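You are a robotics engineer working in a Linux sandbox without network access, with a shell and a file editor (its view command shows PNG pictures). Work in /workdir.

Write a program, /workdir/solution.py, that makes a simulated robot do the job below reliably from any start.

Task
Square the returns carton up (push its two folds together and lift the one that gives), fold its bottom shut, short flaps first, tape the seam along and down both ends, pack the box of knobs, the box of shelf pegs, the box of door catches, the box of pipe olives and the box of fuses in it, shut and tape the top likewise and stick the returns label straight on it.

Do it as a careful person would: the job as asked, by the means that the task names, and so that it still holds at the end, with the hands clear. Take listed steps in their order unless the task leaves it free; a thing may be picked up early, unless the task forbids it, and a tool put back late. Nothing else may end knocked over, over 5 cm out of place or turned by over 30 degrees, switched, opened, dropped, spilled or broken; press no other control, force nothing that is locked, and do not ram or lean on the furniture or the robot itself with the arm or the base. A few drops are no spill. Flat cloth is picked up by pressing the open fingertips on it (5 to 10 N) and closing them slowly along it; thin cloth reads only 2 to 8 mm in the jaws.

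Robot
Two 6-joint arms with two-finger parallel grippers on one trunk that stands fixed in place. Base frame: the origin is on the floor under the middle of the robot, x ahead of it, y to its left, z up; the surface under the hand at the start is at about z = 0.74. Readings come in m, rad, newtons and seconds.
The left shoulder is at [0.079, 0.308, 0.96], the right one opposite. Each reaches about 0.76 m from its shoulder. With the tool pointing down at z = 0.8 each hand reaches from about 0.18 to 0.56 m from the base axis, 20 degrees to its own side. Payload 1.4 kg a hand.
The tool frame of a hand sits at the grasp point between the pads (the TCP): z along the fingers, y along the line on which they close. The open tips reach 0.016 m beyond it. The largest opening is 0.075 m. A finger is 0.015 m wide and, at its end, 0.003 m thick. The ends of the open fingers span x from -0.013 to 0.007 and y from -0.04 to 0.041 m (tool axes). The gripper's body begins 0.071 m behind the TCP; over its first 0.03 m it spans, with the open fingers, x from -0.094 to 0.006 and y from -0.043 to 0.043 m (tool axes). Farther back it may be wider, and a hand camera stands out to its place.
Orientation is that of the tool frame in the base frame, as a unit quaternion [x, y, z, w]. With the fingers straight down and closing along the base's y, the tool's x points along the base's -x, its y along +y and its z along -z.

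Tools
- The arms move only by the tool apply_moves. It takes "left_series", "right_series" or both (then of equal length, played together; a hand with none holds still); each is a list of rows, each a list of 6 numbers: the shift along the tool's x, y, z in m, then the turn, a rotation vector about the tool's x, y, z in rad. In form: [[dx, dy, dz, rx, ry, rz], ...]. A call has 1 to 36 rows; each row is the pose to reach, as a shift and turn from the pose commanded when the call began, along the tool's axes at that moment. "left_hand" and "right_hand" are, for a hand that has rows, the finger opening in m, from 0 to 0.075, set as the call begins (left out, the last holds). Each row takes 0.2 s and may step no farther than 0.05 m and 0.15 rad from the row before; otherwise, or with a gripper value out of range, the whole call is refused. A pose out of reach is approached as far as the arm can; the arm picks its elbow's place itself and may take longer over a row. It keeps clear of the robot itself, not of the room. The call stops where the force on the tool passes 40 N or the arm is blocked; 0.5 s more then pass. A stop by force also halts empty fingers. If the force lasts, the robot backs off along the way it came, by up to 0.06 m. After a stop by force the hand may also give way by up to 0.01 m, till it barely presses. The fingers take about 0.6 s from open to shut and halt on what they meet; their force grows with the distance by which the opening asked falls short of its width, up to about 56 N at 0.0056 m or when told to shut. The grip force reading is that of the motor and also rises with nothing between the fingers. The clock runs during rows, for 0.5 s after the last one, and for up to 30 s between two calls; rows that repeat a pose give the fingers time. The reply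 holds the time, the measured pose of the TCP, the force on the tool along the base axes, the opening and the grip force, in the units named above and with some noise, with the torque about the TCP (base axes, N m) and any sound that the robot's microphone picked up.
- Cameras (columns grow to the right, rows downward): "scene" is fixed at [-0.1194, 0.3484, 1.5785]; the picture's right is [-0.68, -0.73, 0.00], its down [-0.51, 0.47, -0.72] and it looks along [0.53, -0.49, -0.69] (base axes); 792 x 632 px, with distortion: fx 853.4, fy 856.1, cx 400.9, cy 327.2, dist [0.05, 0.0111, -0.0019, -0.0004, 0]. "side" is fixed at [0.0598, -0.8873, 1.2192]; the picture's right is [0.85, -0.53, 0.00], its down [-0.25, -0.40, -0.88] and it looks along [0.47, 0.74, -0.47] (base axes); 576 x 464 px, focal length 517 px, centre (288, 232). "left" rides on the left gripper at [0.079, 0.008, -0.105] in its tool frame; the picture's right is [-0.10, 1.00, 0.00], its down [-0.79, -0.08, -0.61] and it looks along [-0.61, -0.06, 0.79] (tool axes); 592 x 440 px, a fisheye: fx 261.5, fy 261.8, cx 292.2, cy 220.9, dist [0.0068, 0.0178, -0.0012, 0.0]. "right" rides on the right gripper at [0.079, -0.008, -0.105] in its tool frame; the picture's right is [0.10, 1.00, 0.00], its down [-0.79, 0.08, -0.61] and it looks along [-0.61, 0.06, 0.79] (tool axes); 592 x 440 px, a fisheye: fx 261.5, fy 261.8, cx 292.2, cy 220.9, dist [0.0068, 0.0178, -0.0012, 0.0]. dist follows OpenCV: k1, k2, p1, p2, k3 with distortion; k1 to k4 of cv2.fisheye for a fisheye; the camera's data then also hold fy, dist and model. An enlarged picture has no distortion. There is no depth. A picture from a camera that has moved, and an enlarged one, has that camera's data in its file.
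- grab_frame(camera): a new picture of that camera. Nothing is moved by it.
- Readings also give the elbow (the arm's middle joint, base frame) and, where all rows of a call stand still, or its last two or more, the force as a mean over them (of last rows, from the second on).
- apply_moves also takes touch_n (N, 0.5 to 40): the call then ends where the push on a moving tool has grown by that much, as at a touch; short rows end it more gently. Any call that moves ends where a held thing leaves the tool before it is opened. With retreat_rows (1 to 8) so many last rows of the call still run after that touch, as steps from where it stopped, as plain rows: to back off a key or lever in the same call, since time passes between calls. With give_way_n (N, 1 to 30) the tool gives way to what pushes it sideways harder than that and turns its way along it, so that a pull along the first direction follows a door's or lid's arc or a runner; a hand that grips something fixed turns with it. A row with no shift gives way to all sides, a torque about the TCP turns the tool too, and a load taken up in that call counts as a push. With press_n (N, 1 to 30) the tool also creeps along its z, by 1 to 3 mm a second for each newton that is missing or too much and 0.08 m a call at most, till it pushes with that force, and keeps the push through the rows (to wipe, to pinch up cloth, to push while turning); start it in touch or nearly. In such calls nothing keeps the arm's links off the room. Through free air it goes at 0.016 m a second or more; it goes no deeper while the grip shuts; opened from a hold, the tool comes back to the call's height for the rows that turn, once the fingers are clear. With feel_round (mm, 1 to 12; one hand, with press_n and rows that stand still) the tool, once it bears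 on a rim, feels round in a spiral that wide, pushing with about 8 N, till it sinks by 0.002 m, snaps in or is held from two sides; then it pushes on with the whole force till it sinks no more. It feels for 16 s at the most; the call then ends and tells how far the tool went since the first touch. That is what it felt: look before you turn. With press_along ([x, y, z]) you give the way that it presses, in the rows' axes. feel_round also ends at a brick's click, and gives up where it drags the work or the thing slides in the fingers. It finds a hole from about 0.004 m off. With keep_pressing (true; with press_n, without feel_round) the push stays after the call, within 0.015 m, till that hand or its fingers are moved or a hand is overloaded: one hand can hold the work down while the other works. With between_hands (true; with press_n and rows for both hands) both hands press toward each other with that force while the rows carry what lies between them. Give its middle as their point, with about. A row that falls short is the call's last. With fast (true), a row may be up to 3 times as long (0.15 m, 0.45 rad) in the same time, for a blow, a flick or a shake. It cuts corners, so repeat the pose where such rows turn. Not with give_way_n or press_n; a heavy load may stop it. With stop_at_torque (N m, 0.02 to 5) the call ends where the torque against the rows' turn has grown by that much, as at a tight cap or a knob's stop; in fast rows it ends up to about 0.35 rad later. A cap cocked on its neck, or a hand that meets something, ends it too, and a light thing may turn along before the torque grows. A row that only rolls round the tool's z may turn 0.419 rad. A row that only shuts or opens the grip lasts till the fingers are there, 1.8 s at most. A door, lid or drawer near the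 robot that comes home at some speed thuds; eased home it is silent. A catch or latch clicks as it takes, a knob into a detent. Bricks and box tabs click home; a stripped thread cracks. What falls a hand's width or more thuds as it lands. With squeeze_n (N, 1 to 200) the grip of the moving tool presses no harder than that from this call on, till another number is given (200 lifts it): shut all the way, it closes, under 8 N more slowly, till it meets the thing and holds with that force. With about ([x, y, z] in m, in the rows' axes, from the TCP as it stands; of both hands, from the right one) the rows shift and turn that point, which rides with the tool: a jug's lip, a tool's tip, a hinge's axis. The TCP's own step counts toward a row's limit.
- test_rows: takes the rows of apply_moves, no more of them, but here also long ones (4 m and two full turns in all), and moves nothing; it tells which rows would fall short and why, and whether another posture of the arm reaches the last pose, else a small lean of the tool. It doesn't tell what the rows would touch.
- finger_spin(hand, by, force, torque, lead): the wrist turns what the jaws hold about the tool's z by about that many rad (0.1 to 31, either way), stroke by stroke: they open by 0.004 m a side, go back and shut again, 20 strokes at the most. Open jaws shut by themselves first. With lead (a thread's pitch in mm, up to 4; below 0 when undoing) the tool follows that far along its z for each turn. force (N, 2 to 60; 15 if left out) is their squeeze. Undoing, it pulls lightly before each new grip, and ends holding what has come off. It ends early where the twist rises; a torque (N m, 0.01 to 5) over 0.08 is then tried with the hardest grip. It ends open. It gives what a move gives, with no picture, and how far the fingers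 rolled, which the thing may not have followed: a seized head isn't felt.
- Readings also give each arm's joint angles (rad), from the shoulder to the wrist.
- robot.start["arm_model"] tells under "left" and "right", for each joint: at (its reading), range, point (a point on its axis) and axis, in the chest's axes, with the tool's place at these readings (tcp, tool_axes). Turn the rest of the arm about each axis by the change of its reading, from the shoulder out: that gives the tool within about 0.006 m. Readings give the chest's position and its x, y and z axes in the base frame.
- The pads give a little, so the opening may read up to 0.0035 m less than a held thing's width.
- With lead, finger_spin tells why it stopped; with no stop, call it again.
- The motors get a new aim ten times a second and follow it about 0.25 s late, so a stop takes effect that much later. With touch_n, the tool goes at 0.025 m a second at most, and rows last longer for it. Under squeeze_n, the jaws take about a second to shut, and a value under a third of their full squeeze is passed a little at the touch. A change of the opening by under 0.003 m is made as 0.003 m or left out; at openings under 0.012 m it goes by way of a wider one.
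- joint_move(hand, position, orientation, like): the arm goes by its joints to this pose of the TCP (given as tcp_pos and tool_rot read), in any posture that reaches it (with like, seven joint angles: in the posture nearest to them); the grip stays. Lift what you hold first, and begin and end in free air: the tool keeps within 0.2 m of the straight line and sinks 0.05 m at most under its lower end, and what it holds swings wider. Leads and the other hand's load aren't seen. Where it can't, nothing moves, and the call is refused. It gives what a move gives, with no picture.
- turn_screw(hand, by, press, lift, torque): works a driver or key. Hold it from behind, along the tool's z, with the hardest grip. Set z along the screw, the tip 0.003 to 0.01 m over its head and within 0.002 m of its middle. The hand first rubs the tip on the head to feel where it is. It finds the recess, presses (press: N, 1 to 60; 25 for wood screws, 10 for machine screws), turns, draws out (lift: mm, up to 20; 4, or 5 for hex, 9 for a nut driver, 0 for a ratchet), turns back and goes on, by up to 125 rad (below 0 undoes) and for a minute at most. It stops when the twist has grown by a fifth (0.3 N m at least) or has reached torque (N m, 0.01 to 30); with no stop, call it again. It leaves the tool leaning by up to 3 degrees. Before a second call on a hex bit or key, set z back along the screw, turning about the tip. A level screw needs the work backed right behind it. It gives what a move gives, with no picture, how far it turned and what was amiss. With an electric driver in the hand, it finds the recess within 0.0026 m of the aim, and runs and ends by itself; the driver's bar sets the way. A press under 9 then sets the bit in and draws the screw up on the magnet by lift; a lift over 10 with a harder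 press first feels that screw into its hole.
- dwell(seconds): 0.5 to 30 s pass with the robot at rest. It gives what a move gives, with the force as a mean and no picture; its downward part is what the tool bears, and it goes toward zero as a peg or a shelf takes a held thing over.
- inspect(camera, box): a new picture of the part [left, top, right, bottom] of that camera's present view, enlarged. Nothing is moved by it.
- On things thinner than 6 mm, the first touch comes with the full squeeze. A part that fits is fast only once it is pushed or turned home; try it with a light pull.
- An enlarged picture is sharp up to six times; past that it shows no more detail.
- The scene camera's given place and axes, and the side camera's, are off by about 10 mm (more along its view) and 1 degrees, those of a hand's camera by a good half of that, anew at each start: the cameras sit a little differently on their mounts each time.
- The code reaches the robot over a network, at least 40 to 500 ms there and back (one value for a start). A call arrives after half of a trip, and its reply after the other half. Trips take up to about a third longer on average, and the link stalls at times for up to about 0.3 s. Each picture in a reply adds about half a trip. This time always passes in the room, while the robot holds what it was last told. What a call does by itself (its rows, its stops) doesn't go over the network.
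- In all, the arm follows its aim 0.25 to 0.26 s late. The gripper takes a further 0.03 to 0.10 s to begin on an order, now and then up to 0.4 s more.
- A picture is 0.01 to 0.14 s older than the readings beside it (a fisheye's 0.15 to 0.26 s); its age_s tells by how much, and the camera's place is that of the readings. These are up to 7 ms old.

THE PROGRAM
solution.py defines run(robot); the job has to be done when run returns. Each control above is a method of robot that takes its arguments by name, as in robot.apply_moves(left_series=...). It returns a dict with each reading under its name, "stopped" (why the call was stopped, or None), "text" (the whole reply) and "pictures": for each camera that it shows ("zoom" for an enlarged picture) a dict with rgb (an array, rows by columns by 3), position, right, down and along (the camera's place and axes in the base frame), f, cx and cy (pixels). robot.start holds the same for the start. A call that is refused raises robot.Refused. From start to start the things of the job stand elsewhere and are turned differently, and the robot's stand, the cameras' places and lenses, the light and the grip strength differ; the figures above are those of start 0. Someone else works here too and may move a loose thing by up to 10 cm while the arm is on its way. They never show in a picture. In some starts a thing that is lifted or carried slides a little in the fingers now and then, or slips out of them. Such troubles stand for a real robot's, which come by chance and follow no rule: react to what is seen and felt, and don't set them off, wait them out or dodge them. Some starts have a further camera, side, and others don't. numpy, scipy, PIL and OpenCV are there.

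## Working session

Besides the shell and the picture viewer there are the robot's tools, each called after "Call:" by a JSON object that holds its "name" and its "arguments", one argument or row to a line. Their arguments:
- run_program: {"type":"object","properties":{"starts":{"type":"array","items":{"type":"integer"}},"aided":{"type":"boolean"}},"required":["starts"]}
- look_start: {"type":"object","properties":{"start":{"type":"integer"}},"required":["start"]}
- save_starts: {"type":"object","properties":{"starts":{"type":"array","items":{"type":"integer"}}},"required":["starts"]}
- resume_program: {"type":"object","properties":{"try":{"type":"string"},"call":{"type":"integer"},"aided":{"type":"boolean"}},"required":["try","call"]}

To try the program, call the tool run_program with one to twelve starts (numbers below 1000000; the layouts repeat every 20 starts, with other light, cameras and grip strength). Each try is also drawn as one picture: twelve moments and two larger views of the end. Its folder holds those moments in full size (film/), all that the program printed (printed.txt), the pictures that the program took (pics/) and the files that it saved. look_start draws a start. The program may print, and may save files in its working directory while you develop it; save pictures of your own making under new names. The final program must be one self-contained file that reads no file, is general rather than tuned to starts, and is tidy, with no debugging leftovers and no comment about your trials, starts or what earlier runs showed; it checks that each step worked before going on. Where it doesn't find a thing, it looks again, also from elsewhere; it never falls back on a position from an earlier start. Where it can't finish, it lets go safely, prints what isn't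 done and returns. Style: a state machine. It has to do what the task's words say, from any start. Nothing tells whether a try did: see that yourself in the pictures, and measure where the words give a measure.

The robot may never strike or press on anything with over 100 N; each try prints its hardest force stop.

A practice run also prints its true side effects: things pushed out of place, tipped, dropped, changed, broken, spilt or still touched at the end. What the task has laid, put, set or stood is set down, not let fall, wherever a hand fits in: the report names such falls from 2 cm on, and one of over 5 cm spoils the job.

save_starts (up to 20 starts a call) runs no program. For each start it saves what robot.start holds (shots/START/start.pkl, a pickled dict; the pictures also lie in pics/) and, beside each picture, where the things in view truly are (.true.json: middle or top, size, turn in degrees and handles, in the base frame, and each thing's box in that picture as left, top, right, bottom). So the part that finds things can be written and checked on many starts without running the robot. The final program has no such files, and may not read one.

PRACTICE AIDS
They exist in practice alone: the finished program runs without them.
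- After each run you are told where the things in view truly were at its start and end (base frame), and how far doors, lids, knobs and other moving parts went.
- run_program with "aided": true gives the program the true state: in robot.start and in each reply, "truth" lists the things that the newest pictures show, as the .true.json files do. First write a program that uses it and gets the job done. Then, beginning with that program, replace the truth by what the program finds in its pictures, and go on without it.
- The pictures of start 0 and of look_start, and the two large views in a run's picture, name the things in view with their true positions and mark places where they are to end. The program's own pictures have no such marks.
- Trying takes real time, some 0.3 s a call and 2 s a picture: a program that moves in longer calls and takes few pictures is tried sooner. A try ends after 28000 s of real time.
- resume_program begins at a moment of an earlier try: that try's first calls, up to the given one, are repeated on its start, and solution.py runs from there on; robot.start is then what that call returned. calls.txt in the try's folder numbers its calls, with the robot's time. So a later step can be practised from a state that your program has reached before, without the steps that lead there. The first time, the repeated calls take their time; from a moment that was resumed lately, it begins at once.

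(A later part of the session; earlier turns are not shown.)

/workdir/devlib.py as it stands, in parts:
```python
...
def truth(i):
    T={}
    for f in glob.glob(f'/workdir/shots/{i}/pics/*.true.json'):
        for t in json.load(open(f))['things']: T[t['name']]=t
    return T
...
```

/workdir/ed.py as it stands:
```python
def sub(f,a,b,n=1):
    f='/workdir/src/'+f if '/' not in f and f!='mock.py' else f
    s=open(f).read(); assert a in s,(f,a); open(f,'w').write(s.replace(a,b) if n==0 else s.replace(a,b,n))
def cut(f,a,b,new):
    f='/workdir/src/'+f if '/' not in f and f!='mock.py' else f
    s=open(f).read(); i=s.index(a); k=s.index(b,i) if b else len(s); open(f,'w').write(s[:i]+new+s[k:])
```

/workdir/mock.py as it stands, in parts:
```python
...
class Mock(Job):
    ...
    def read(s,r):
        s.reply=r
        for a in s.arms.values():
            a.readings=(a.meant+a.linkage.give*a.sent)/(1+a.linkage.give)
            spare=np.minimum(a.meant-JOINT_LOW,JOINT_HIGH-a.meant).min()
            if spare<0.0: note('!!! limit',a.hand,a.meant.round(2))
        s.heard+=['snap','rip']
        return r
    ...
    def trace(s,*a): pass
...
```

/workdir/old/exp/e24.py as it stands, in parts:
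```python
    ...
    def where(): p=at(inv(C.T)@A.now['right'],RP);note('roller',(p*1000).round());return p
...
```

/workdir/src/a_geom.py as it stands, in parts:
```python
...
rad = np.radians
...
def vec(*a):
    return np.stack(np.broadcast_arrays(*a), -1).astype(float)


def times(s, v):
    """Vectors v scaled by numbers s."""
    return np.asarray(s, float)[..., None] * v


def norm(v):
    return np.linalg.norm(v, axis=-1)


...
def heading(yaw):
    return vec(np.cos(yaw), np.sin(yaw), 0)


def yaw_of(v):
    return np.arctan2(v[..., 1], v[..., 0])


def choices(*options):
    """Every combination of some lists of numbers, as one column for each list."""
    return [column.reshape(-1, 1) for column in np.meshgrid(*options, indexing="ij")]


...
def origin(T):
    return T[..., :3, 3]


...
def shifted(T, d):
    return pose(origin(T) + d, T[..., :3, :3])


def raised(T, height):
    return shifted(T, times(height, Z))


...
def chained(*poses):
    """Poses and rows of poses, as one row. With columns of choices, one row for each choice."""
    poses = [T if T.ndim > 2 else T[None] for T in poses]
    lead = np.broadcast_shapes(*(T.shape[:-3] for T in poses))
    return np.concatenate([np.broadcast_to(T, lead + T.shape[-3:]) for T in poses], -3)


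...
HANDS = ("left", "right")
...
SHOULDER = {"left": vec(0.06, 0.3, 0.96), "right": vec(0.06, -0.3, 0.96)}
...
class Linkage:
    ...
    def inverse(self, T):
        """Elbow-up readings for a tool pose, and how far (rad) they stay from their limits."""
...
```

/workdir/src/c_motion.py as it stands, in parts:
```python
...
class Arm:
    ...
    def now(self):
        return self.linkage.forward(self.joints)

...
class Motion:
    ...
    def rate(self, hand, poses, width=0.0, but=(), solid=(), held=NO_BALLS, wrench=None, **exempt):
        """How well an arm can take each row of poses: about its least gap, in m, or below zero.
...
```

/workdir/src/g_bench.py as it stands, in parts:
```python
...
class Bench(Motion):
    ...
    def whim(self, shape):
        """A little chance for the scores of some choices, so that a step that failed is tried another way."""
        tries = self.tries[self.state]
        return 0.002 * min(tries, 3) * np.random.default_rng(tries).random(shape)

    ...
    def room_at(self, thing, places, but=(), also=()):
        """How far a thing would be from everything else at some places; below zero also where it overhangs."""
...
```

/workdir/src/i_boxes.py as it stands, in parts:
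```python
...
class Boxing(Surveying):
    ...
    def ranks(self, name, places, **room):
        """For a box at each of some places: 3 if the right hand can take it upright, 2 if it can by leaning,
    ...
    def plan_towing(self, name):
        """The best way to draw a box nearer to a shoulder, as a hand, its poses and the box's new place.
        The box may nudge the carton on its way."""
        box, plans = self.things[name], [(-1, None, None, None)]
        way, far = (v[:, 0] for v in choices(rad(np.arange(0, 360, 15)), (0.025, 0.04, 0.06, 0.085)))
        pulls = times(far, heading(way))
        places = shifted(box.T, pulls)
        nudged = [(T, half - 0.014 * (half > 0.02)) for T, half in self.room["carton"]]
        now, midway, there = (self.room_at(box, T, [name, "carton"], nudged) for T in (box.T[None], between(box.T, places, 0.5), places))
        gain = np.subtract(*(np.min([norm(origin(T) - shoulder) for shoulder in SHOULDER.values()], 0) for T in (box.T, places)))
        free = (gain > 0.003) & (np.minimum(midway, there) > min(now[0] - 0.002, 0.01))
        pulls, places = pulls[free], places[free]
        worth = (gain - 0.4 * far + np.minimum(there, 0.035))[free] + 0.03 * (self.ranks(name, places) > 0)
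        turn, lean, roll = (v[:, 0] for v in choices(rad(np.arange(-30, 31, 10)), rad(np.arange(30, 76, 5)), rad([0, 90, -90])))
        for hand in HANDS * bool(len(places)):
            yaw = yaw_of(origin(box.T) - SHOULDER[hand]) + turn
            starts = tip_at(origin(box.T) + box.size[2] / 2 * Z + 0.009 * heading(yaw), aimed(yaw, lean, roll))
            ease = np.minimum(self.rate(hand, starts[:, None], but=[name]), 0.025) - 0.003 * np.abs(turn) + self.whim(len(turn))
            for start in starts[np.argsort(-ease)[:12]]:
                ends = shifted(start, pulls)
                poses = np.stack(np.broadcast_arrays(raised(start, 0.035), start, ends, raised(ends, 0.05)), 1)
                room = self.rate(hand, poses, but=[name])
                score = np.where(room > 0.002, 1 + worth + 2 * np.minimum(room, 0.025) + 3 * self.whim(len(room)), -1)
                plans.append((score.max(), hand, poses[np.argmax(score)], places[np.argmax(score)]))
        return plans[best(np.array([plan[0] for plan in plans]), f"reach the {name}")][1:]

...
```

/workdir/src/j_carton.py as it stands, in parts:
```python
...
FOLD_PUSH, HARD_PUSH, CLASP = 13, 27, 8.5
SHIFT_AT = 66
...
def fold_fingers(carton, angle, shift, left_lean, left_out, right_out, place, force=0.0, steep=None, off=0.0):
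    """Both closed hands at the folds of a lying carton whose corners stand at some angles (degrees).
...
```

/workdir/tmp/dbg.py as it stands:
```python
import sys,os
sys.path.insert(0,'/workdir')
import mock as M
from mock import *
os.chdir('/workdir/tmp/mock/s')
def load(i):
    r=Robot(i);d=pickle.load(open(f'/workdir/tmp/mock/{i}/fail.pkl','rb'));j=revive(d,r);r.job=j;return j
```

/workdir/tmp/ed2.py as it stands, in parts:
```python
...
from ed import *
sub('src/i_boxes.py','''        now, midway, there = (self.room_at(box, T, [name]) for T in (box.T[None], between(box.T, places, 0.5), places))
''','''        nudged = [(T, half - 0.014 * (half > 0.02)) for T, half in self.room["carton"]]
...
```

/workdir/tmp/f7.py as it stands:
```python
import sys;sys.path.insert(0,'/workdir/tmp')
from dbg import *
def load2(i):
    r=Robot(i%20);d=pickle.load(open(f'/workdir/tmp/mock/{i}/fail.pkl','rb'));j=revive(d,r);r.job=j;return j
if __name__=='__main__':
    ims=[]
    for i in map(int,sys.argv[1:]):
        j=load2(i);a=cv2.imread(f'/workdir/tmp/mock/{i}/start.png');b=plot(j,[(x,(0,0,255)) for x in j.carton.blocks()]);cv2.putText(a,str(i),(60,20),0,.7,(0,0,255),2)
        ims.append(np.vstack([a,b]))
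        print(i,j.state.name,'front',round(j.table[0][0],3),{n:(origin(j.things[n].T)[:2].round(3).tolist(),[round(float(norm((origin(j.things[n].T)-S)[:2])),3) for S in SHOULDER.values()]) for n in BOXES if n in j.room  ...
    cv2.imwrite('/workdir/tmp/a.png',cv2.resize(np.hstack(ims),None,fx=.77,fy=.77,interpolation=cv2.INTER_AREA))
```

View /workdir/tmp/a.png

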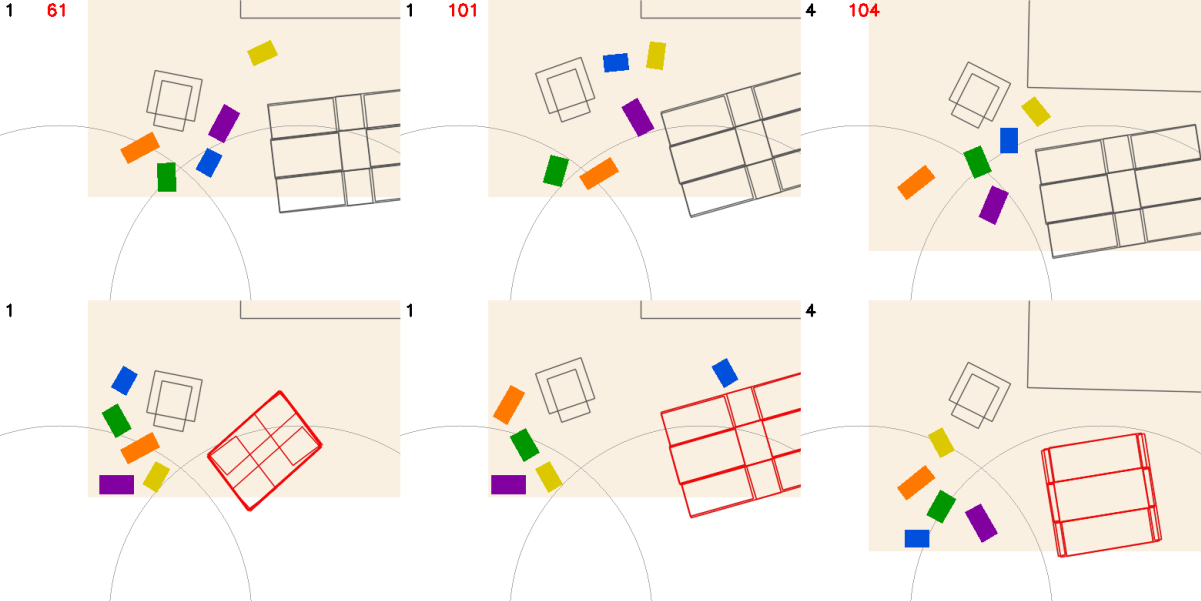

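```bash
cd /workdir; sed -n 1,300p src/j_carton.py | grep -v "# DEV"
```

```text
# ----------------------------------------------------------------------------
# Making up the carton: squaring it, standing it on end, folding its flaps and turning it over.
# ----------------------------------------------------------------------------
BOTTOM_SITES = (0.425, 0.47), (-0.15, -0.11), (-50, -48)
TOP_SITES = (0.46, 0.48), (-0.155, -0.145), (-52, -46)
FOLD_PUSH, HARD_PUSH, CLASP = 13, 27, 8.5
SHIFT_AT = 66
END = LENGTH / 2 + BOARD


def open_carton(site):
    """The carton with its bottom shut, at a place on the table."""
    return Carton(site).folded(range(4), SHUT).upended().placed(site).grounded()


def hull(T):
    """One block round a carton with its flaps straight."""
    return block(T, LENGTH + 0.03, WIDTH + 0.01, 2 * (HINGE[1] + FLAP))


def fold_fingers(carton, angle, shift, left_lean, left_out, right_out, place, force=0.0, steep=None, off=0.0):
    """Both closed hands at the folds of a lying carton whose corners stand at some angles (degrees).
    Gives for each hand its poses and its push."""
    u = heading(yaw_of(axis(carton.T, 0)))
    v = np.cross(Z, u)
    foot = origin(carton.wall(3)) * (1, 1, 0) + (TABLE + BOARD) * Z + times(shift, u) + times(place, v)
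    left_fold = foot - LENGTH / 2 * u
    right_fold = foot + LENGTH / 2 * u + WIDTH * (times(np.cos(rad(angle)), u) + times(np.sin(rad(angle)), Z))

    def leaning(lean, out):
        return axes(times(np.sin(rad(lean)), u) + times(out, v) - times(np.cos(rad(lean)), Z), x=-v)

    R = leaning(np.interp(angle, (2, 20, 45, 90, 120), (0, 7, 15, 32, 38)), right_out)
    deep = np.interp(angle, (2, 14, 45, 100), (0.007, 0.012, 0.02, 0.028))
    right = tip_at(right_fold - times(0.003 + 0.2 * deep + off, R[..., 1]) + times(deep, R[..., 2]), R)
    R = leaning(left_lean + (45 - left_lean) * np.interp(angle, (SHIFT_AT - 6, 100), (0, 1)), left_out)
    left = tip_at(left_fold - times(0.004 + off, u) + times(np.interp(angle, (45, 75), (0, 0.016)), Z), R)
    down = rad(np.interp(angle, (0, 60, 105), (0, 24.6, 69)) if steep is None else steep)
    push = times(force, -times(np.cos(down), u) - times(np.sin(down), Z))
    stay = (times(np.minimum(-dot(push, u) * np.interp(angle, (20, 45), (0.8, 1)), 17), u)
            - times(np.interp(angle, (24, 60), (14, 0)) * np.minimum(np.divide(force, 8), 1), Z))
    return {"left": (left, stay), "right": (right, push)}


def flap_pinch(slant, face, place, back=0.0):
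    """The tool on a flap's edge, in the flap's frame: slanted in its plane, at a place along it."""
    z = vec(np.sin(slant), 0, -np.cos(slant))
    return pose(vec(place, 0, FLAP - 0.012) - times(back, z), axes(z, y=times(face, Y)))


def flap_pinches(side, slants):
    half = (WIDTH, LENGTH)[side % 2] / 2 - 0.02
    slant, face, share = choices(rad(slants), (1, -1), (0, -0.5, 0.5, 1))
    place = np.where(share == 1, -np.sign(slant), share) * half
    return flap_pinch(slant, face, place), (0.002 * np.abs(slant) + 0.03 * np.abs(place))[:, 0]


def apart(carton, side):
    """A carton's blocks but for one upper flap, and that flap."""
    blocks = carton.blocks()
    flap = blocks.pop(3 * side + 1)
    return blocks, [flap]


def flap_tips(carton, side, angles):
    """Where a fingertip bears on the outside of a flap."""
    return at(carton.flap(side, rad(angles)), (0, -0.004, 0.066))


def wall_finger(hand, R, half, lines, force=0.0, off=0.0):
    """A closed hand on its side of a carton that reaches some way along some lines: its poses and its push."""
    out = -SIDE[hand] * axis(lines, 0)
    return tip_at(origin(lines) + out * (half - 0.001 + off), R), force * (0.06 * Z - out)


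class Folding(Boxing):
    def choose_site(self, ideal, behind):
        """A place for the carton near the ideal ones (a table of x, y and heading), with some room behind."""
        (front, _), _ = self.table
        xs, ys, yaws = ideal
        x, y, yaw = choices(xs[0] + np.arange(-0.03, 0.1, 0.005), ys[0] + np.arange(-0.07, 0.07, 0.005), np.arange(-66, -40, 2))
        sites = lying(x, y, TABLE, rad(yaw))
        foot = at(sites, vec(*choices((-1, 1), (-1, 1)), 0)[:, 0] * (LENGTH / 2, WIDTH / 2, 0))
        swing = at(sites, ground((-0.13, 0.13), (-0.1, behind), 0.05, 0.02).reshape(-1, 3))
        fixed = off_blocks(swing, self.blocks((*FIXTURES, "carton", *BOXES))).min(1)
        cost = (np.abs(x - xs[0]) + 0.7 * np.abs(y - np.interp(x, xs, ys)) + 0.002 * np.abs(yaw - np.interp(x, xs, yaws)))[:, 0]
        cost += 5 * np.maximum(front - 0.03 - foot[..., 0].min(1), 0) + 5 * np.maximum(0.015 - fixed, 0)
        site = sites[np.argmin(cost), 0]
        return site

    def keep_out(self):
        """Where no box may lie while the carton is squared, stood up and turned over."""
        wall = level(self.carton.wall(3) @ pose(R=rot(X, -SHUT)), TABLE)
        way = between(wall @ pose((0.03, 0.03, 0)), self.bottom_site, np.linspace(0.3, 1, 4))
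        return [block(wall @ pose((-LENGTH / 2 - 0.02, 0, 0)), 0.05, 0.07, 0.2), *(block(T, 0.26, 0.19, 0.2) for T in way),
                block(wall @ pose((LENGTH / 2 + WIDTH + 0.03, -0.05, 0)), 0.1, 0.25, 0.2),
                block(self.bottom_site @ pose((0, 0.02, 0)), 0.28, 0.25, 0.2), block(self.top_site, 0.29, 0.23, 0.2),
                block(self.bottom_site @ pose((0.15, 0, 0)), 0.2, 0.2, 0.2)]

    def plan_squaring(self):
        """How far the carton is shifted, how far off the folds the fingers come down, how they lean and where they bear."""
        carton, others = self.carton, self.blocks((*FIXTURES, "carton"))
        u = axis(carton.T, 0)
        shifts = np.arange(0, 0.13, 0.02)
        bent = Carton(carton.T, rad(140))
        bent = bent.placed(shifted(bent.T, origin(carton.wall(3)) - origin(bent.wall(3))))
        P = np.concatenate([at(T, vec(*choices(*[np.linspace(-1, 1, 9)] * 2), 0)[:, 0, [0, 2, 1]] * half)
                            for T, half in bent.blocks()[6:9]])
        room = off_blocks(P + times(shifts, u)[:, None], others).min(1)
        shift = shifts[np.argmax(np.minimum(room, 0.02) - 0.01 * np.abs(shifts - 0.02))]
        left_lean, left_out, right_out, place, off = choices((15, 23, 31, 39), (0.1, 0.3, 0.5), (0.1, 0.25, 0.4, 0.55),
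                                                             (0, -0.025, 0.025), (0.014, 0.007))
        angle = np.array([2, 21, 45, SHIFT_AT, SHIFT_AT, 85, 105, 105, 137])
        moved = shift * vec(0, 0, 0, 0, 1, 1, 1, 1, 1) - vec(0, 0, 0, 0.008, 0.01, 0.02, 0.03, 0, 0)
        fingers = fold_fingers(carton, angle, moved, left_lean, left_out, right_out, place,
                               vec(FOLD_PUSH, HARD_PUSH - 2, 7, 5.5, 5.5, 5.5, 5.5, 5.5, 6))
        before = fold_fingers(carton, angle[:1], 0, left_lean, left_out, right_out, place, off=off)
        scores = []
        for hand, (poses, push) in fingers.items():
            count = len(angle) - (hand == "left")
            poses, push = chained(raised(before[hand][0], 0.04), poses[:, :count]), np.insert(push[:count], 0, 0, 0)
            scores.append(self.rate(hand, poses, but=("table", "carton"), gripped=self.room["table"],
                                    wrench=np.hstack([push, 0 * push])))
        cost = 0.0004 * (left_lean - 15) + 0.004 * (left_out + right_out) + 0.08 * np.abs(place) - 0.3 * off
        k = best(np.minimum(np.min(scores, 0), 0.012) - cost[:, 0] + self.whim(len(cost)) + 0.008, "square the carton")
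        return shift, off[k, 0], [v[k, 0] for v in (left_lean, left_out, right_out, place)]

    def open_out(self):
        """Pushes the flat carton's folds together, lifts the right one, and bends the corners well past square.
        Half open, the carton is shifted to where it has room for that."""
        shift, off, style = self.plan_squaring()

        def fingers(angle, force=0.0, moved=0.0, hands=HANDS, **more):
            found = fold_fingers(carton, np.atleast_1d(angle).astype(float), moved, *style, force, **more)
            return {hand: Path(*found[hand]) for hand in hands}

        def follow(angles, moved=0.0):
            force = np.minimum(FOLD_PUSH, 5 / np.sin(rad(np.minimum(angles, 65))))
            self.move(fingers(angles, force, moved), speed=0.05, turn=0.4)
            for hand in HANDS:
                if norm(self.off_course(hand)) > 0.07:
                    raise Trouble(f"the {hand} finger has lost its fold")

        def span():
            return norm(at(self.arms["left"].now, TIP) - at(self.arms["right"].now, TIP))

        carton = self.carton
        start = max(deg(carton.corner), 2)
        self.travel({hand: raised(path.poses[0], 0.05) for hand, path in fingers(start, off=off).items()}, dict.fromkeys(HANDS, 0))
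        self.confirm_carton()
        carton = self.carton
        self.move({hand: raised(path.poses, vec(0.03, 0.005)) for hand, path in fingers(start, off=off).items()})
        self.settle(*HANDS)
        if max(self.off_course(hand)[2] for hand in HANDS) > 0.012:
            raise Trouble("a finger doesn't get down beside its fold")
        self.move({hand: raised(path.poses, -0.002) for hand, path in fingers(start, off=0.7 * off).items()}, speed=0.05)
        self.move(fingers(start, 3), speed=0.05)
        flat = span()
        for most in (HARD_PUSH, HARD_PUSH + 3, HARD_PUSH + 6) if start < 10 else ():
            follow(np.linspace(2, 12, 5))
            self.move(fingers(vec(15, 18, 21, 24, 27), vec(18, most - 4, most, most - 5, 12)), speed=0.15, brief=True)
            follow(np.linspace(30, 42, 5))
            if span() < flat - 0.008:
                break
        else:
            if start < 10:
                raise Trouble("neither fold gives")
        u = axis(carton.T, 0)
        self.eyes.expect(self.lying_tube(shifted(carton.wall(3), shift * u), rad(85)), carton_doubt(0.012, 0.06, 0.08))
        first, pause = 45 if start < 10 else start, max(start, SHIFT_AT)
        follow(np.hstack([np.linspace(first, pause, 8), np.linspace(pause, 105, 14)]), shift * np.repeat((0, 1), (8, 14)))
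        lag = (self.off_course("right") - self.off_course("left")) @ u
        if lag > 0.05:
            self.move(fingers(105, 5.5, shift + min(lag - 0.03, 0.035), ["left"]), speed=0.05)
        left = self.arms["left"].now
        self.move({"left": chained(shifted(left, 0.02 * (Z - u)), shifted(left, 0.14 * Z - 0.1 * u))})
        most = 137 + 2 * min(self.tries[self.state], 3)
        self.move(fingers(np.arange(105, most + 1, 2), 6, shift, ["right"], steep=75), speed=0.05, hold=10)
        angles = np.arange(most, 84, -4)
        self.move(fingers(angles, np.interp(angles, (90, most), (0, 6)), shift, ["right"], steep=75), speed=0.06)
        self.move({"right": shifted(self.arms["right"].goal, 0.05 * Z + 0.03 * u)})

    def lying_tube(self, wall, corner):
        tube = Carton(self.carton.T, corner)
        return tube.placed(shifted(tube.T, origin(wall) - origin(tube.wall(3))))

    def shapes(self):
        carton = self.carton
        bends = (2, 16, 32, 50, 68, 85, 102) if self.state <= State.STAND and not self.on_end() else ()
        rolls = (0, 1) if State.STAND <= self.state < State.BOTTOM_TAPE else ()
        rolls = (0, 1, 2, -1, 0.8, -0.8) if self.state is State.TURN else rolls
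        return [carton, *(self.lying_tube(carton.wall(3), rad(bend)) for bend in bends),
                *(carton.placed(level(carton.T, TABLE) @ pose(R=rot(X, k * SHUT))).grounded() for k in rolls)]

    def square(self):
        if self.carton.corner < rad(78):
            self.open_out()
            self.stand_back()
            self.watch(sure=0.8)
        if self.carton.corner < rad(78):
            raise Trouble("the carton isn't square")

    def tipping(self, tilt, low, high):
        """The lying tube's poses as it is tipped onto its far end by some angles (degrees) and carried to the site."""
        edge = vec(0, -WIDTH / 2 - BOARD, -HINGE[1] - FLAP)
        start = lying(*at(self.carton.T, edge)[:2], TABLE, yaw_of(axis(self.carton.T, 0)))
        s = np.clip((tilt - low) / (high - low), 0, 1)
        foot = raised(between(start, self.site @ pose(edge * Y), s), np.interp(s, (0, 0.2, 0.8, 1), (0, 0.015, 0.015, 0)))
        return foot @ pose(R=rot(X, rad(90 - tilt))) @ pose(-edge)

    def standing(self, grip, tilt, low, high):
        """The tool's poses on the uppermost flap as the tube is tipped. It turns only from low to high."""
        flap = inv(self.carton.T) @ self.carton.flap(1, self.carton.flaps[1, 1])
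        turned, placed = (self.tipping(t, low, high) @ flap @ grip for t in (np.clip(tilt, low, high), tilt))
        return pose(origin(placed), turned[..., :3, :3])

    def plan_standing(self):
        grips, cost = flap_pinches(1, np.arange(-60, 61, 10))
        plans = []
        for hand, low, high in [(hand, low, high) for hand in HANDS for low in (15, 28, 38) for high in (70, 80)]:
            room = 1
            for tilt in (0, low, (low + high) / 2, high, 90):
                poses = self.standing(grips, np.array([tilt], float), low, high)
                solid, flap = apart(self.carton.placed(self.tipping(tilt, low, high)), 1)
                poses = chained(backed(poses, 0.04), poses) if tilt in (0, 90) else poses
                room = np.minimum(room, self.rate(hand, poses, 0.04, ["carton"], solid, gripped=flap))
            score = np.minimum(room, 0.015) - 1.5 * cost + 0.0001 * (high - low) - 0.005 * (low > 30) + self.whim(len(cost))
            plans.append((score.max(), hand, grips[np.argmax(score), 0], low, high))
        return plans[best(np.array([plan[0] for plan in plans]) + 0.006, "stand the carton up")][1:]

    def stand(self):
        """Stands the tube on its top flaps, by its uppermost bottom flap. That is pinched for the middle part
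        of the way; before and after, it lies loosely between the fingers."""
        hand, grip, low, high = self.plan_standing()

        def poses(*tilts):
            return self.standing(grip, np.hstack(tilts).astype(float), low, high)

        tilts = np.linspace(0, 90, 7)
        self.approach(hand, chained(backed(poses(0), 0.045), poses(tilts)), 0.06,
                      sweep=[hull(T) for T in self.tipping(tilts, low, high)])
        self.confirm_carton()
        self.move({hand: chained(backed(poses(0), 0.03), poses(0))}, speed=0.08)
        self.move({hand: poses(3)}, speed=0.03, grip={hand: 0.022 if low < 30 else 0.03})
        self.move({hand: poses(np.linspace(3, low, 6))}, speed=0.06, grip={hand: 0}, squeeze_n=10)
        self.pinch(hand)
        self.arms[hand].take(CARTON_WEIGHT, at(inv(poses(low)[0]), origin(self.tipping(low, low, high))))
        self.move({hand: poses(np.linspace(low, high, 11)[1:-1])}, turn=0.5)
        self.arms[hand].let_go()
        self.move({hand: poses(high)}, speed=0.04)
        self.move({hand: poses(np.linspace(high, 90, 6))}, speed=0.06, grip={hand: 0.024})
        self.move({hand: backed(poses(90), 0.045)}, speed=0.06, grip={hand: 0.06})
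        upright = Carton(self.tipping(90, low, high), self.carton.corner)
        self.eyes.expect(upright, carton_doubt(0.012, 0.08, 0.06, dict.fromkeys(LONG, 0.1)))
        self.stand_back()
        self.watch()
        if not self.on_end():
            raise Trouble("the carton hasn't stayed on end")

    def on_end(self):
        return axis(self.carton.T, 2)[2] > 0.9

    def pinch(self, hand):
        self.grip({hand: 0}, squeeze_n=40)
        if not 0.0009 < self.arms[hand].width < 0.008:
            raise Trouble(f"the {hand} hand has missed the flap")

    def plan_pinch(self, side, cartons):
        """The hand and the grip that can follow a flap through some states of the carton."""
        grips, cost = flap_pinches(side, np.arange(-90, 91, 10))
        plans = []
        for hand in HANDS:
            room = 1
            for carton in cartons:
                poses = carton.flap(side, carton.flaps[1, side]) @ grips
                solid, flap = apart(carton, side)
                poses, width = (chained(backed(poses, 0.045), poses), 0.04) if carton is cartons[0] else (poses, 0)
                room = np.minimum(room, self.rate(hand, poses, width, ["carton"], solid + self.load(), gripped=flap))
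            score = np.minimum(room, 0.015) - cost
            plans.append((score.max() + 0.006, hand, grips[np.argmax(score), 0]))
        plan = max(plans, key=lambda plan: plan[0])
        return plan

    def take_flap(self, hand, side, grip, later, sweep=()):
        """Pinches a flap, with the other arm clear of the poses that are to follow."""
        def pinching():
            return self.carton.flap(side, self.carton.flaps[1, side]) @ grip

        self.approach(hand, chained(backed(pinching(), 0.045), later), 0.05, sweep=sweep)
        self.confirm_carton()
        self.move({hand: chained(backed(pinching(), 0.03), pinching())}, speed=0.08)
        self.pinch(hand)
```

```bash
cd /workdir; sed -n 160,240p src/k_tape.py | cut -c1-220; sed -n 329,387p src/k_tape.py| grep -v "# DEV"
```

```text
    def plan_taping(self, carton):
        """The gun's tilts at the two ends, and the left hand's holds: across the seam, beside it, and behind the gun.
        The last has to be near the middle, or the gun would spin the carton round it."""
        shut, right, left = carton.folded(range(4), SHUT), self.arms["right"], self.arms["left"]
        gun, in_hand = Gun(), inv(WORKING_GRIP)
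        held = np.column_stack([at(in_hand, gun.balls()[:, :3]), gun.balls()[:, 3]])
        first, last = choices((95, 100, 105, 110), (20, 25, 30, 35))
        x, z, tilt, push = gun_way(first[:, 0], last[:, 0])
        poses = gun_at(carton, x, z, tilt) @ WORKING_GRIP
        wrench = (Path(poses, np.tile(along(carton.T, push), (len(poses), 1)), origin(in_hand)).wrench
                  + Path(poses, (gun.weight - right.weight) * Z, at(in_hand, gun.middle)).wrench).reshape(len(poses), -1, 6)
        room = self.rate("right", poses, 0.02, ["carton", GUN], touched=shut.blocks(), held=held, wrench=wrench)
        k = int(np.argmax(np.minimum(room, 0.015) - 0.0002 * (np.abs(first - 105) + np.abs(last - 30))[:, 0]))
        postures = right.bearing(poses[k], wrench[k])
        (middles, radii), (commanded, _) = (right.linkage.balls(Q, 0.02, held) for Q in postures)

        def hold(poses, width, force, stages, cost, **exempt):
            """The robot keeps the arms apart as they are commanded, which is well ahead of where they press."""
            other = middles[stages].reshape(-1, 3), np.tile(radii, len(middles[stages]))
            wrench = np.append(along(carton.T, force), NOWHERE)
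            room = np.minimum(self.rate("left", chained(raised(poses, 0.073), poses), width, ["carton", GUN], other=other, **exempt),
                              self.rate("left", poses, width, list(self.room), wrench=wrench))
            told = left.bearing(poses[:, 0], wrench)[1]
            strain = left.strain(poses[:, 0], told)
            room, fine = np.minimum(room, 0.1 - 0.095 * strain), room > -0.01
            told_other = commanded[stages, :FINGERS.stop].reshape(-1, 3), np.tile(radii[:FINGERS.stop], len(middles[stages]))
            for Q in (told[fine], left.linkage.inverse(raised(poses[fine, 0], 0.035))[0]):
                P, sizes = left.balls(Q)
                room[fine] = np.minimum(room[fine], off_balls(P[:, :BODY.start], sizes[:BODY.start], *told_other) - 0.023)
            i = int(np.argmax(2 * np.minimum(room, 0.016) - 0.014 * strain - cost[:, 0] + self.whim(len(cost))))
            return room[i], inv(carton.T) @ poses[i, 0]

        x, lean, tip, turn, face = choices((-0.01, -0.03, -0.05, -0.07), rad(np.arange(0, 46, 5)), rad([-8, 0, 8]), rad([-15, 0, 15]), (0, math.pi))
        across = hold(carton.T @ tip_at(vec(x, 0, LID), rot(X, tip) @ aimed(turn, lean, face)), OPEN, 1.2 * HOLDING, slice(3),
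                      0.05 * np.abs(x + 0.03) + 0.02 * np.abs(tip) + 0.015 * np.abs(turn), gripped=shut.blocks())
        x, yaw, lean, roll = choices((-0.1, -0.08, -0.06, -0.04, -0.02), rad(np.arange(-130, -19, 10)),
                                     rad(np.arange(30, 73, 7)), rad(np.arange(-180, 180, 30)))
        beside = hold(tip_at(at(carton.T, vec(x, 0.064, LID)), aimed(yaw, lean, roll)), 0, STEADYING, slice(2, 7),
                      0.1 * np.abs(x + 0.04), touched=shut.blocks())
        x, y, yaw, lean, roll = choices((-0.07, -0.05, -0.03), (0.012, 0.03, 0.048), rad(np.arange(-140, -59, 10)),
                                        rad(np.arange(35, 71, 7)), rad(np.arange(-180, 180, 30)))
        behind = hold(tip_at(at(carton.T, vec(x, y, LID)), aimed(yaw, lean, roll)), 0, BRACED, slice(6, None),
                      0.15 * np.abs(x + 0.03) + 0.4 * y, touched=shut.blocks())
        rooms, holds = zip(across, beside, behind)
        note("  taping", first[k], last[k], room[k].round(3), *(f"| {r:.3f} {at(T, TIP)[:2].round(3)} {axis(T, 2).round(2)}" for r, T in zip(rooms, holds)))  # DEV
        return min(room[k], *rooms), (first[k, 0], last[k, 0]), holds

    def set_for_taping(self):
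        """Where the arms have little room for taping the carton, draws it to a place at the site where they have more."""
        self.watch()
        for _ in range(2):
            room = self.plan_taping(self.carton)[0]
            if room > (0.008, 0.004)[self.tries[self.state] % 2] and gap(self.carton.T, self.set_at(self.site).T)[0] < 0.05:
                return
            goals = [self.set_at(nudged(self.site, vec(x, -0.004, 0, 0, 0, rad(turn))))
                     for x, turn in ((0.004, 1), (0.014, 4), (-0.01, -1), (0.025, 6))]
            rooms = np.array([self.plan_taping(goal)[0] for goal in goals]) - 0.001 * np.arange(len(goals))
            if rooms.max() < min(room + 0.003, 0.01):
                return
            self.draw_to(goals[np.argmax(rooms)])

    def hold_flaps(self, hold):
        """Presses both long flaps down with the open left hand, then narrows it to the seam."""
        self.travel({"left": raised(self.carton.T @ hold, 0.072)}, {"left": OPEN}, margin=0.015)
        self.confirm_carton(["left"])
        T, push = self.carton.T @ hold, along(self.carton.T, HOLDING)
        self.move({"left": raised(T, 0.066)})
        self.settle("left")
        self.move({"left": Path(raised(T, vec(0.045, 0.02, 0)), times(vec(0.13, 0.67, 1.2), push))}, speed=0.06)
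        if self.off_course("left")[2] > 0.018:
            raise Trouble("the flaps haven't gone down")
        self.eyes.expect(self.carton.folded(range(4), SHUT), carton_doubt(0.006, 0.04, 0.03, dict.fromkeys(LONG, 0.05)))
        self.watch(["left"])
        aside = abs(at(inv(self.carton.T) @ self.arms["left"].now, TIP)[1])
        note("  hold aside", round(aside, 4))  # DEV
        if aside > 0.016:
            raise Trouble("the left hand has slid off the seam")
        self.move({"left": Path(T, push)}, grip={"left": 0.028 + 1.6 * aside}, hold=3)
        self.eyes.expect(self.carton.folded(range(4), SHUT), carton_doubt(0.004, 0.03, 0.02))

    def tape(self):
        """One strip: up the first end, along the seam, down the other end, and the cut."""
        self.set_for_taping()
        self.take_gun()
        score, (first, last), (across, beside, behind) = self.plan_taping(self.carton)
        best(np.array([score + 0.006]), "tape the carton where it stands")
        xs, zs, tilts, _ = gun_way(first, last)
        self.approach("right", gun_at(self.carton, xs[:3] + vec(0.035, 0, 0), zs[:3], tilts[:3]) @ WORKING_GRIP, margin=0.018)
        self.check_hold("right")
        unheld, on_top = self.carton, (xs[4:0:-1], tilts[4:0:-1])
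        try:
            self.hold_flaps(across)
            z, lead = self.start_strip(first, on_top)
        except Trouble:
            self.eyes.expect(unheld.placed(self.carton.T), carton_doubt(0.004, 0.03))
            raise
        self.shift_hold(beside)
        self.roll_top(self.roller()[0] + 0.005, (0.025, -0.015, -0.055, -0.085, -0.1, xs[4]), z, on_top, lead)
        self.draw(xs[5:7], z + vec(0.008, 0), last, speed=0.06)
        self.shift_hold(behind)
        x = self.roll_end(-1, z - 0.023, DOWN_THE_END, last, BRACED)
        self.cut(x)
        self.taped = self.state
        self.draw(x - vec(0, 0.03), DOWN_THE_END, 55, speed=0.08, brace=STEADYING)
        self.lift_left()
        self.travel({"left": PARKED["left"]})
        self.draw(x - 0.035, LID + 0.04, 55, speed=0.12)
        self.lay_gun()

    def lift_left(self):
        """Lifts the left hand off the carton and draws it back a little, away from the other arm."""
        T = self.arms["left"].now
        self.move({"left": chained(T, raised(T, 0.02), shifted(T, 0.055 * Z - (0.04, 0.04, 0) * axis(T, 2)))}, speed=0.12)

    def shift_hold(self, hold):
        """Takes the left hand off the carton and presses it down elsewhere with a fingertip."""
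        self.lift_left()
        self.travel({"left": raised(self.carton.T @ hold, 0.035)}, {"left": 0}, margin=0.012)
        self.eyes.loosen(carton_doubt(0.004, 0.04, flaps=dict.fromkeys(LONG, 0.06)))
        self.watch(["left"])
        away, push = np.sign(at(hold, TIP)[0] - self.roller()[0]) * X, along(self.carton.T, STEADYING)
        outward = (0.066 - at(hold, TIP)[1]) * Y
        for aside in (NOWHERE, 0.012 * away, outward, outward - 0.014 * away, 0.025 * away):
            T = self.carton.T @ shifted(hold, aside)
            with contextlib.suppress(Crowded):
                return self.move({"left": Path(chained(raised(T, 0.02), T, T), times(vec(0, 0, 1), push))}, speed=0.08, tested=True)
        raise Trouble("the left hand finds no room on the carton")

    def cut(self, x):
        """Tilts the gun against the end till its blade is heard to part the tape."""
        self.heard = []
        for tilt, force in ((45, 4), (56, 5), (66, 6), (75, 6)):
            there = self.roller()[0]
            if "snap" in self.heard:
                return
            if there > x + 0.03:
                raise Trouble("the roller has slipped off the carton's end")
            self.draw(there, DOWN_THE_END, tilt, force * X, speed=0.05)
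```

```bash
cd /workdir; cat > tmp/tow2.py <<'E'
import sys;sys.path.insert(0,'/workdir/tmp')
from f7 import *
for i,name in((68,'fuses'),(108,'pipe olives')):
    j=load2(i);box=j.things[name];print(i,origin(box.T),[(h.round(3)) for T,h in j.room['carton']][:3])
    nudged_=[(T, half - 0.014 * (half > 0.02)) for T, half in j.room["carton"]]
    for way in range(150,271,15):
        P=shifted(box.T,times(vec(0.0125,0.025,0.04,0.06,0.085),heading(rad(way))))
        print(way,j.room_at(box,P,[name,'carton']).round(3),j.room_at(box,P,[n for n in j.room],nudged_).round(3))
j=load2(101);c=j.carton
left_lean, left_out, right_out, place = choices((15, 23, 31, 39), (0.1, 0.3, 0.5), (0.1, 0.25, 0.4, 0.55),(0, -0.025, 0.025))
angle = np.array([2, 21, 45, SHIFT_AT, 85, 105, 137])
for h,(P,push) in fold_fingers(c,angle,0,left_lean,left_out,right_out,place).items():
    print(h,origin(P[0]).round(2).tolist(),j.arms[h].linkage.inverse(P)[1].max(0).round(2))
for i in range(20):
    c=D.truth(i)['returns carton'];print(i,GUNS[i]['table'][0][0],c['centre'][:2],c['yaw'],[l.strip() for l in open(f'/workdir/tmp/mock/{i+20}/trace.txt') if 'plan square' in l or 'plan stand' in l])
E
./py tmp/tow2.py
```

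```text
68 [0.68606575 0.05039694 0.754     ] [array([0.085, 0.002, 0.047]), array([0.082, 0.002, 0.043]), array([0.082, 0.002, 0.043])]
150 [ 0.001 -0.01  -0.014 -0.014 -0.014] [0.052 0.055 0.057 0.065 0.078]
165 [-0.    -0.007 -0.014 -0.014 -0.014] [0.049 0.048 0.047 0.05  0.058]
180 [-0.    -0.008 -0.014 -0.014 -0.014] [0.046 0.042 0.037 0.035 0.037]
195 [ 0.003 -0.007 -0.014 -0.014 -0.009] [0.043 0.036 0.028 0.02  0.015]
210 [ 0.006 -0.003 -0.011 -0.001  0.011] [0.041 0.032 0.021 0.008 0.006]
225 [ 0.008  0.002 -0.003  0.011  0.029] [0.039 0.028 0.016 0.006 0.005]
240 [0.011 0.007 0.004 0.021 0.042] [0.038 0.026 0.013 0.006 0.005]
255 [0.014 0.014 0.014 0.028 0.051] [0.038 0.026 0.012 0.006 0.005]
270 [0.017 0.019 0.024 0.036 0.042] [0.038 0.028 0.018 0.016 0.015]
108 [0.66763597 0.05981341 0.756     ] [array([0.085, 0.002, 0.047]), array([0.082, 0.002, 0.043]), array([0.082, 0.002, 0.043])]
150 [-0.    -0.011 -0.016 -0.016 -0.016] [0.057 0.06  0.064 0.069 0.082]
165 [-0.001 -0.01  -0.016 -0.016 -0.016] [0.054 0.053 0.054 0.055 0.063]
180 [-0.    -0.011 -0.016 -0.016 -0.016] [0.05  0.047 0.043 0.039 0.042]
195 [ 0.002 -0.008 -0.016 -0.016 -0.016] [0.048 0.042 0.034 0.025 0.02 ]
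210 [ 0.004 -0.003 -0.013 -0.013  0.001] [0.045 0.037 0.026 0.014 0.008]
225 [ 0.006  0.001 -0.006 -0.001  0.018] [0.043 0.033 0.02  0.008 0.007]
240 [0.008 0.006 0.002 0.009 0.031] [0.042 0.03  0.017 0.008 0.007]
255 [0.011 0.012 0.012 0.016 0.038] [0.042 0.03  0.017 0.009 0.007]
270 [0.015 0.018 0.022 0.028 0.047] [0.043 0.032 0.023 0.02  0.018]
left [[0.43, -0.23, 0.76], [0.43, -0.23, 0.76], [0.43, -0.23, 0.76], [0.43, -0.23, 0.77], [0.43, -0.22, 0.77], [0.43, -0.22, 0.77], [0.43, -0.22, 0.77]] [0.8  0.8  0.8  0.82 0.83 0.85 0.85]
right [[0.55, -0.63, 0.76], [0.55, -0.62, 0.81], [0.54, -0.59, 0.86], [0.53, -0.54, 0.9], [0.51, -0.49, 0.91], [0.5, -0.44, 0.9], [0.47, -0.36, 0.86]] [0.28 0.64 0.98 1.19 1.28 1.16 0.98]
0 0.27000000000000013 [0.429, -0.235] -83.0 ['plan square the carton: 0.0234 (287 of 288)', 'plan stand the carton up: 0.0208 (10 of 12)']
1 0.3600000000000002 [0.477, -0.344] -82.0 ['plan square the carton: 0.0148 (27 of 288)', 'plan stand the carton up: 0.0176 (5 of 12)']
2 0.27500000000000013 [0.492, -0.187] -71.0 []
3 0.2600000000000001 [0.408, -0.199] -70.0 ['plan square the carton: 0.0234 (274 of 288)', 'plan stand the carton up: 0.0182 (8 of 12)']
4 0.22500000000000012 [0.368, -0.279] -73.0 ['plan square the carton: 0.0208 (114 of 288)', 'plan stand the carton up: 0.0229 (6 of 12)']
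5 0.22500000000000012 [0.425, -0.195] -90.0 ['plan square the carton: 0.0234 (288 of 288)', 'plan stand the carton up: 0.0242 (12 of 12)']
6 0.30500000000000016 [0.461, -0.215] -65.0 ['plan square the carton: 0.0196 (54 of 288)', 'plan stand the carton up: 0.0259 (11 of 12)']
7 0.28000000000000014 [0.409, -0.207] -64.0 ['plan square the carton: 0.0228 (147 of 288)', 'plan stand the carton up: 0.0224 (6 of 12)']
8 0.27500000000000013 [0.531, -0.146] -89.0 ['plan square the carton: 0.0214 (178 of 288)', 'plan stand the carton up: 0.0255 (12 of 12)']
9 0.27500000000000013 [0.443, -0.173] -94.0 ['plan square the carton: 0.0234 (288 of 288)', 'plan stand the carton up: 0.0247 (12 of 12)']
10 0.22500000000000012 [0.425, -0.195] -90.0 ['plan square the carton: 0.0234 (285 of 288)', 'plan stand the carton up: 0.0242 (11 of 12)']
11 0.18000000000000008 [0.412, -0.087] -71.0 ['plan square the carton: 0.0234 (280 of 288)', 'plan stand the carton up: 0.0242 (12 of 12)']
12 0.3200000000000002 [0.483, -0.29] -94.0 ['plan square the carton: 0.0198 (100 of 288)', 'plan stand the carton up: 0.0255 (10 of 12)']
13 0.22500000000000012 [0.362, -0.171] -79.0 []
14 0.3200000000000002 [0.525, -0.245] -90.0 ['plan square the carton: 0.0206 (142 of 288)', 'plan stand the carton up: 0.0242 (12 of 12)']
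15 0.22500000000000012 [0.379, -0.229] -85.0 ['plan square the carton: 0.0234 (274 of 288)', 'plan stand the carton up: 0.0151 (8 of 12)']
16 0.23000000000000012 [0.515, -0.216] -103.0 ['plan square the carton: 0.0154 (20 of 288)', 'plan stand the carton up: 0.0265 (10 of 12)']
17 0.23000000000000012 [0.447, -0.21] -112.0 ['plan square the carton: 0.0220 (204 of 288)', 'plan stand the carton up: 0.0247 (11 of 12)']
18 0.3250000000000002 [0.525, -0.195] -90.0 ['plan square the carton: 0.0208 (114 of 288)', 'plan stand the carton up: 0.0255 (11 of 12)']
19 0.27500000000000013 [0.519, -0.197] -108.0 ['plan square the carton: 0.0206 (132 of 288)', 'plan stand the carton up: 0.0265 (12 of 12)']
```

```bash
cd /workdir; cat > tmp/ed3.py <<'E'
import sys;sys.path.insert(0,'/workdir')
from ed import *
s=open('src/i_boxes.py').read()
a=s.index('        gain = np.subtract(');b=s.index('            yaw = yaw_of(origin(box.T) - SHOULDER[hand]) + turn')
new='''        free = np.minimum(midway, there) > min(now[0] - 0.002, 0.008)
        pulls, places = pulls[free], places[free]
        worth = (np.minimum(there, 0.035) - 0.4 * far)[free] + 0.03 * (self.ranks(name, places) > 0)
        turn, lean, roll = (v[:, 0] for v in choices(rad(np.arange(-30, 31, 10)), rad(np.arange(30, 76, 5)), rad([0, 90, -90])))
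        for hand in HANDS * bool(len(places)):
            gain = norm(origin(box.T) - SHOULDER[hand]) - norm(origin(places) - SHOULDER[hand])
'''
open('src/i_boxes.py','w').write(s[:a]+new+s[b:])
sub('src/i_boxes.py','score = np.where(room > 0.002, 1 + worth + 2 * np.minimum(room, 0.025) + 3 * self.whim(len(room)), -1)','score = np.where((room > 0.002) & (gain > 0.003), 1 + worth + gain + 2 * np.minimum(room, 0.025) + 3 * self.whim(len(room)), -1)')
E
./py tmp/ed3.py; (SEED=1 STOP=SQUARE ./py mock.py 22 33 68 108 ); for i in 22 33 68 108; do echo "== $i"; grep "tow\|shuttle" tmp/mock/$i/trace.txt; done
cat > tmp/sq1.py <<'E'
import sys;sys.path.insert(0,'/workdir/tmp')
from f7 import *
j=load2(int(sys.argv[1]));c=j.carton
left_lean, left_out, right_out, place = choices((15, 23, 31, 39), (0.1, 0.3, 0.5), (0.1, 0.25, 0.4, 0.55),(0, -0.025, 0.025))
angle = np.array([2, 21, 45, SHIFT_AT, 85, 105, 137])
for h,(P,push) in fold_fingers(c,angle,0,left_lean,left_out,right_out,place,vec(FOLD_PUSH, HARD_PUSH - 2, 7, 5.5, 5.5, 5.5, 6)).items():
    for k in range(7):
        print(h,angle[k],j.rate(h,P[:,k:k+1],but=('table','carton'),gripped=j.room['table']).max().round(3),j.rate(h,P[:,k:k+1],but=('table','carton'),gripped=j.room['table'],wrench=np.hstack([push[k:k+1],0*push[k:k+1]])).max().round(3))
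    print('raised',j.rate(h,raised(P[:,:1],0.04),but=('table','carton'),gripped=j.room['table']).max())
E
./py tmp/sq1.py 101
```

```text
22 33 68 108 == 22
  shuttle knobs by left lean 0 skew 0 to [0.345 0.05  0.758] 60.0
  shuttle pipe olives by right lean 28 skew 0 to [ 0.305 -0.27   0.756] 90.0
  tow fuses right [ 0.656 -0.011  0.754] [ 0.656 -0.036  0.754] [ 0.64  0.31 -0.71] [-0.44  0.9  -0.  ]
  shuttle fuses by right lean 44 skew 12 to [ 0.325 -0.37   0.754] -30.0
== 33
  shuttle knobs by left lean 0 skew 0 to [0.295 0.03  0.758] 30.0
  shuttle fuses by left lean 37 skew 0 to [0.255 0.11  0.754] -90.0
  tow pipe olives right [0.628 0.058 0.756] [0.555 0.016 0.756] [ 0.65  0.27 -0.71] [-0.38  0.93 -0.  ]
  shuttle pipe olives by right lean 37 skew 0 to [ 0.275 -0.63   0.756] 90.0
== 68
  shuttle pipe olives by right lean 15 skew 0 to [ 0.305 -0.27   0.756] 90.0
  tow fuses right [0.697 0.044 0.754] [0.691 0.02  0.754] [ 0.48  0.77 -0.42] [ 0.85 -0.52 -0.  ]
  tow fuses right [0.691 0.02  0.754] [ 0.684 -0.004  0.754] [ 0.59  0.63 -0.5 ] [ 0.73 -0.68 -0.  ]
  shuttle fuses by right lean 50 skew -24 to [ 0.325 -0.37   0.754] -60.0
== 108
  shuttle fuses by right lean 37 skew -12 to [ 0.325 -0.29   0.754] -60.0
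  tow pipe olives right [0.68  0.056 0.756] [0.68  0.016 0.756] [ 0.71  0.41 -0.57] [-0.5   0.87 -0.  ]
  tow pipe olives right [0.68  0.016 0.756] [ 0.68  -0.009  0.756] [ 0.62  0.66 -0.42] [ 0.73 -0.68 -0.  ]
  shuttle pipe olives by right lean 50 skew -24 to [ 0.305 -0.67   0.756] 90.0
left 2 0.042 0.042
left 21 0.042 0.042
left 45 0.042 0.042
left 66 0.05 0.05
left 85 0.051 0.051
left 105 0.051 0.051
left 137 0.051 0.051
raised 0.047668176633500065
right 2 0.007 0.007
right 21 0.032 0.027
right 45 0.056 0.056
right 66 0.078 0.078
right 85 0.094 0.094
right 105 0.093 0.093
right 137 0.079 0.079
raised 0.0025
```

```bash
cd /workdir; cat >> tmp/sq1.py <<'E'
print()
left_lean, left_out, right_out, place, off = choices((15, 23, 31, 39), (0.1, 0.3, 0.5), (0.1, 0.25, 0.4, 0.55,0.7,0.85),(0, -0.025, 0.025,-0.04), (0.014, 0.007))
angle = np.array([2, 21, 45, SHIFT_AT, SHIFT_AT, 85, 105, 105, 137])
for shift in (0.02,):
    moved = shift * vec(0, 0, 0, 0, 1, 1, 1, 1, 1) - vec(0, 0, 0, 0.008, 0.01, 0.02, 0.03, 0, 0)
    fingers = fold_fingers(c, angle, moved, left_lean, left_out, right_out, place,vec(FOLD_PUSH, HARD_PUSH - 2, 7, 5.5, 5.5, 5.5, 5.5, 5.5, 6))
    before = fold_fingers(c, angle[:1], 0, left_lean, left_out, right_out, place, off=off)
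    for hand, (poses, push) in fingers.items():
        count = len(angle) - (hand == "left")
        poses, push = chained(raised(before[hand][0], 0.04), poses[:, :count]), np.insert(push[:count], 0, 0, 0)
        s=j.rate(hand, poses, but=("table", "carton"), gripped=j.room["table"],wrench=np.hstack([push, 0 * push]))
        for ro in (0.4,0.55,0.7,0.85):
            m=right_out[:,0]==ro;k=np.flatnonzero(m)[s[m].argmax()]
            print(hand,ro,s[k].round(3),place[k],off[k],j.arms[hand].linkage.inverse(poses[k])[1].round(2))
E
./py tmp/sq1.py 101 | tail -9
```

```text
left 0.4 0.041 [-0.04] [0.014] [0.83 0.82 0.82 0.82 0.82 0.76 0.81 0.81 0.79]
left 0.55 0.041 [-0.04] [0.014] [0.83 0.82 0.82 0.82 0.82 0.76 0.81 0.81 0.79]
left 0.7 0.041 [-0.04] [0.014] [0.83 0.82 0.82 0.82 0.82 0.76 0.81 0.81 0.79]
left 0.85 0.041 [-0.04] [0.014] [0.83 0.82 0.82 0.82 0.82 0.76 0.81 0.81 0.79]
right 0.4 -1.34 [-0.04] [0.007] [-0.34 -0.02  0.53  0.9   1.08  1.06  1.23  1.01  1.06  0.83]
right 0.55 0.002 [-0.04] [0.007] [0.19 0.41 0.72 1.04 1.22 1.2  1.12 0.9  0.95 0.71]
right 0.7 0.02 [-0.04] [0.007] [0.46 0.59 0.84 1.06 1.21 1.19 1.03 0.8  0.86 0.62]
right 0.85 0.027 [-0.04] [0.007] [0.6  0.71 0.87 0.97 1.11 1.09 0.96 0.73 0.79 0.54]
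```

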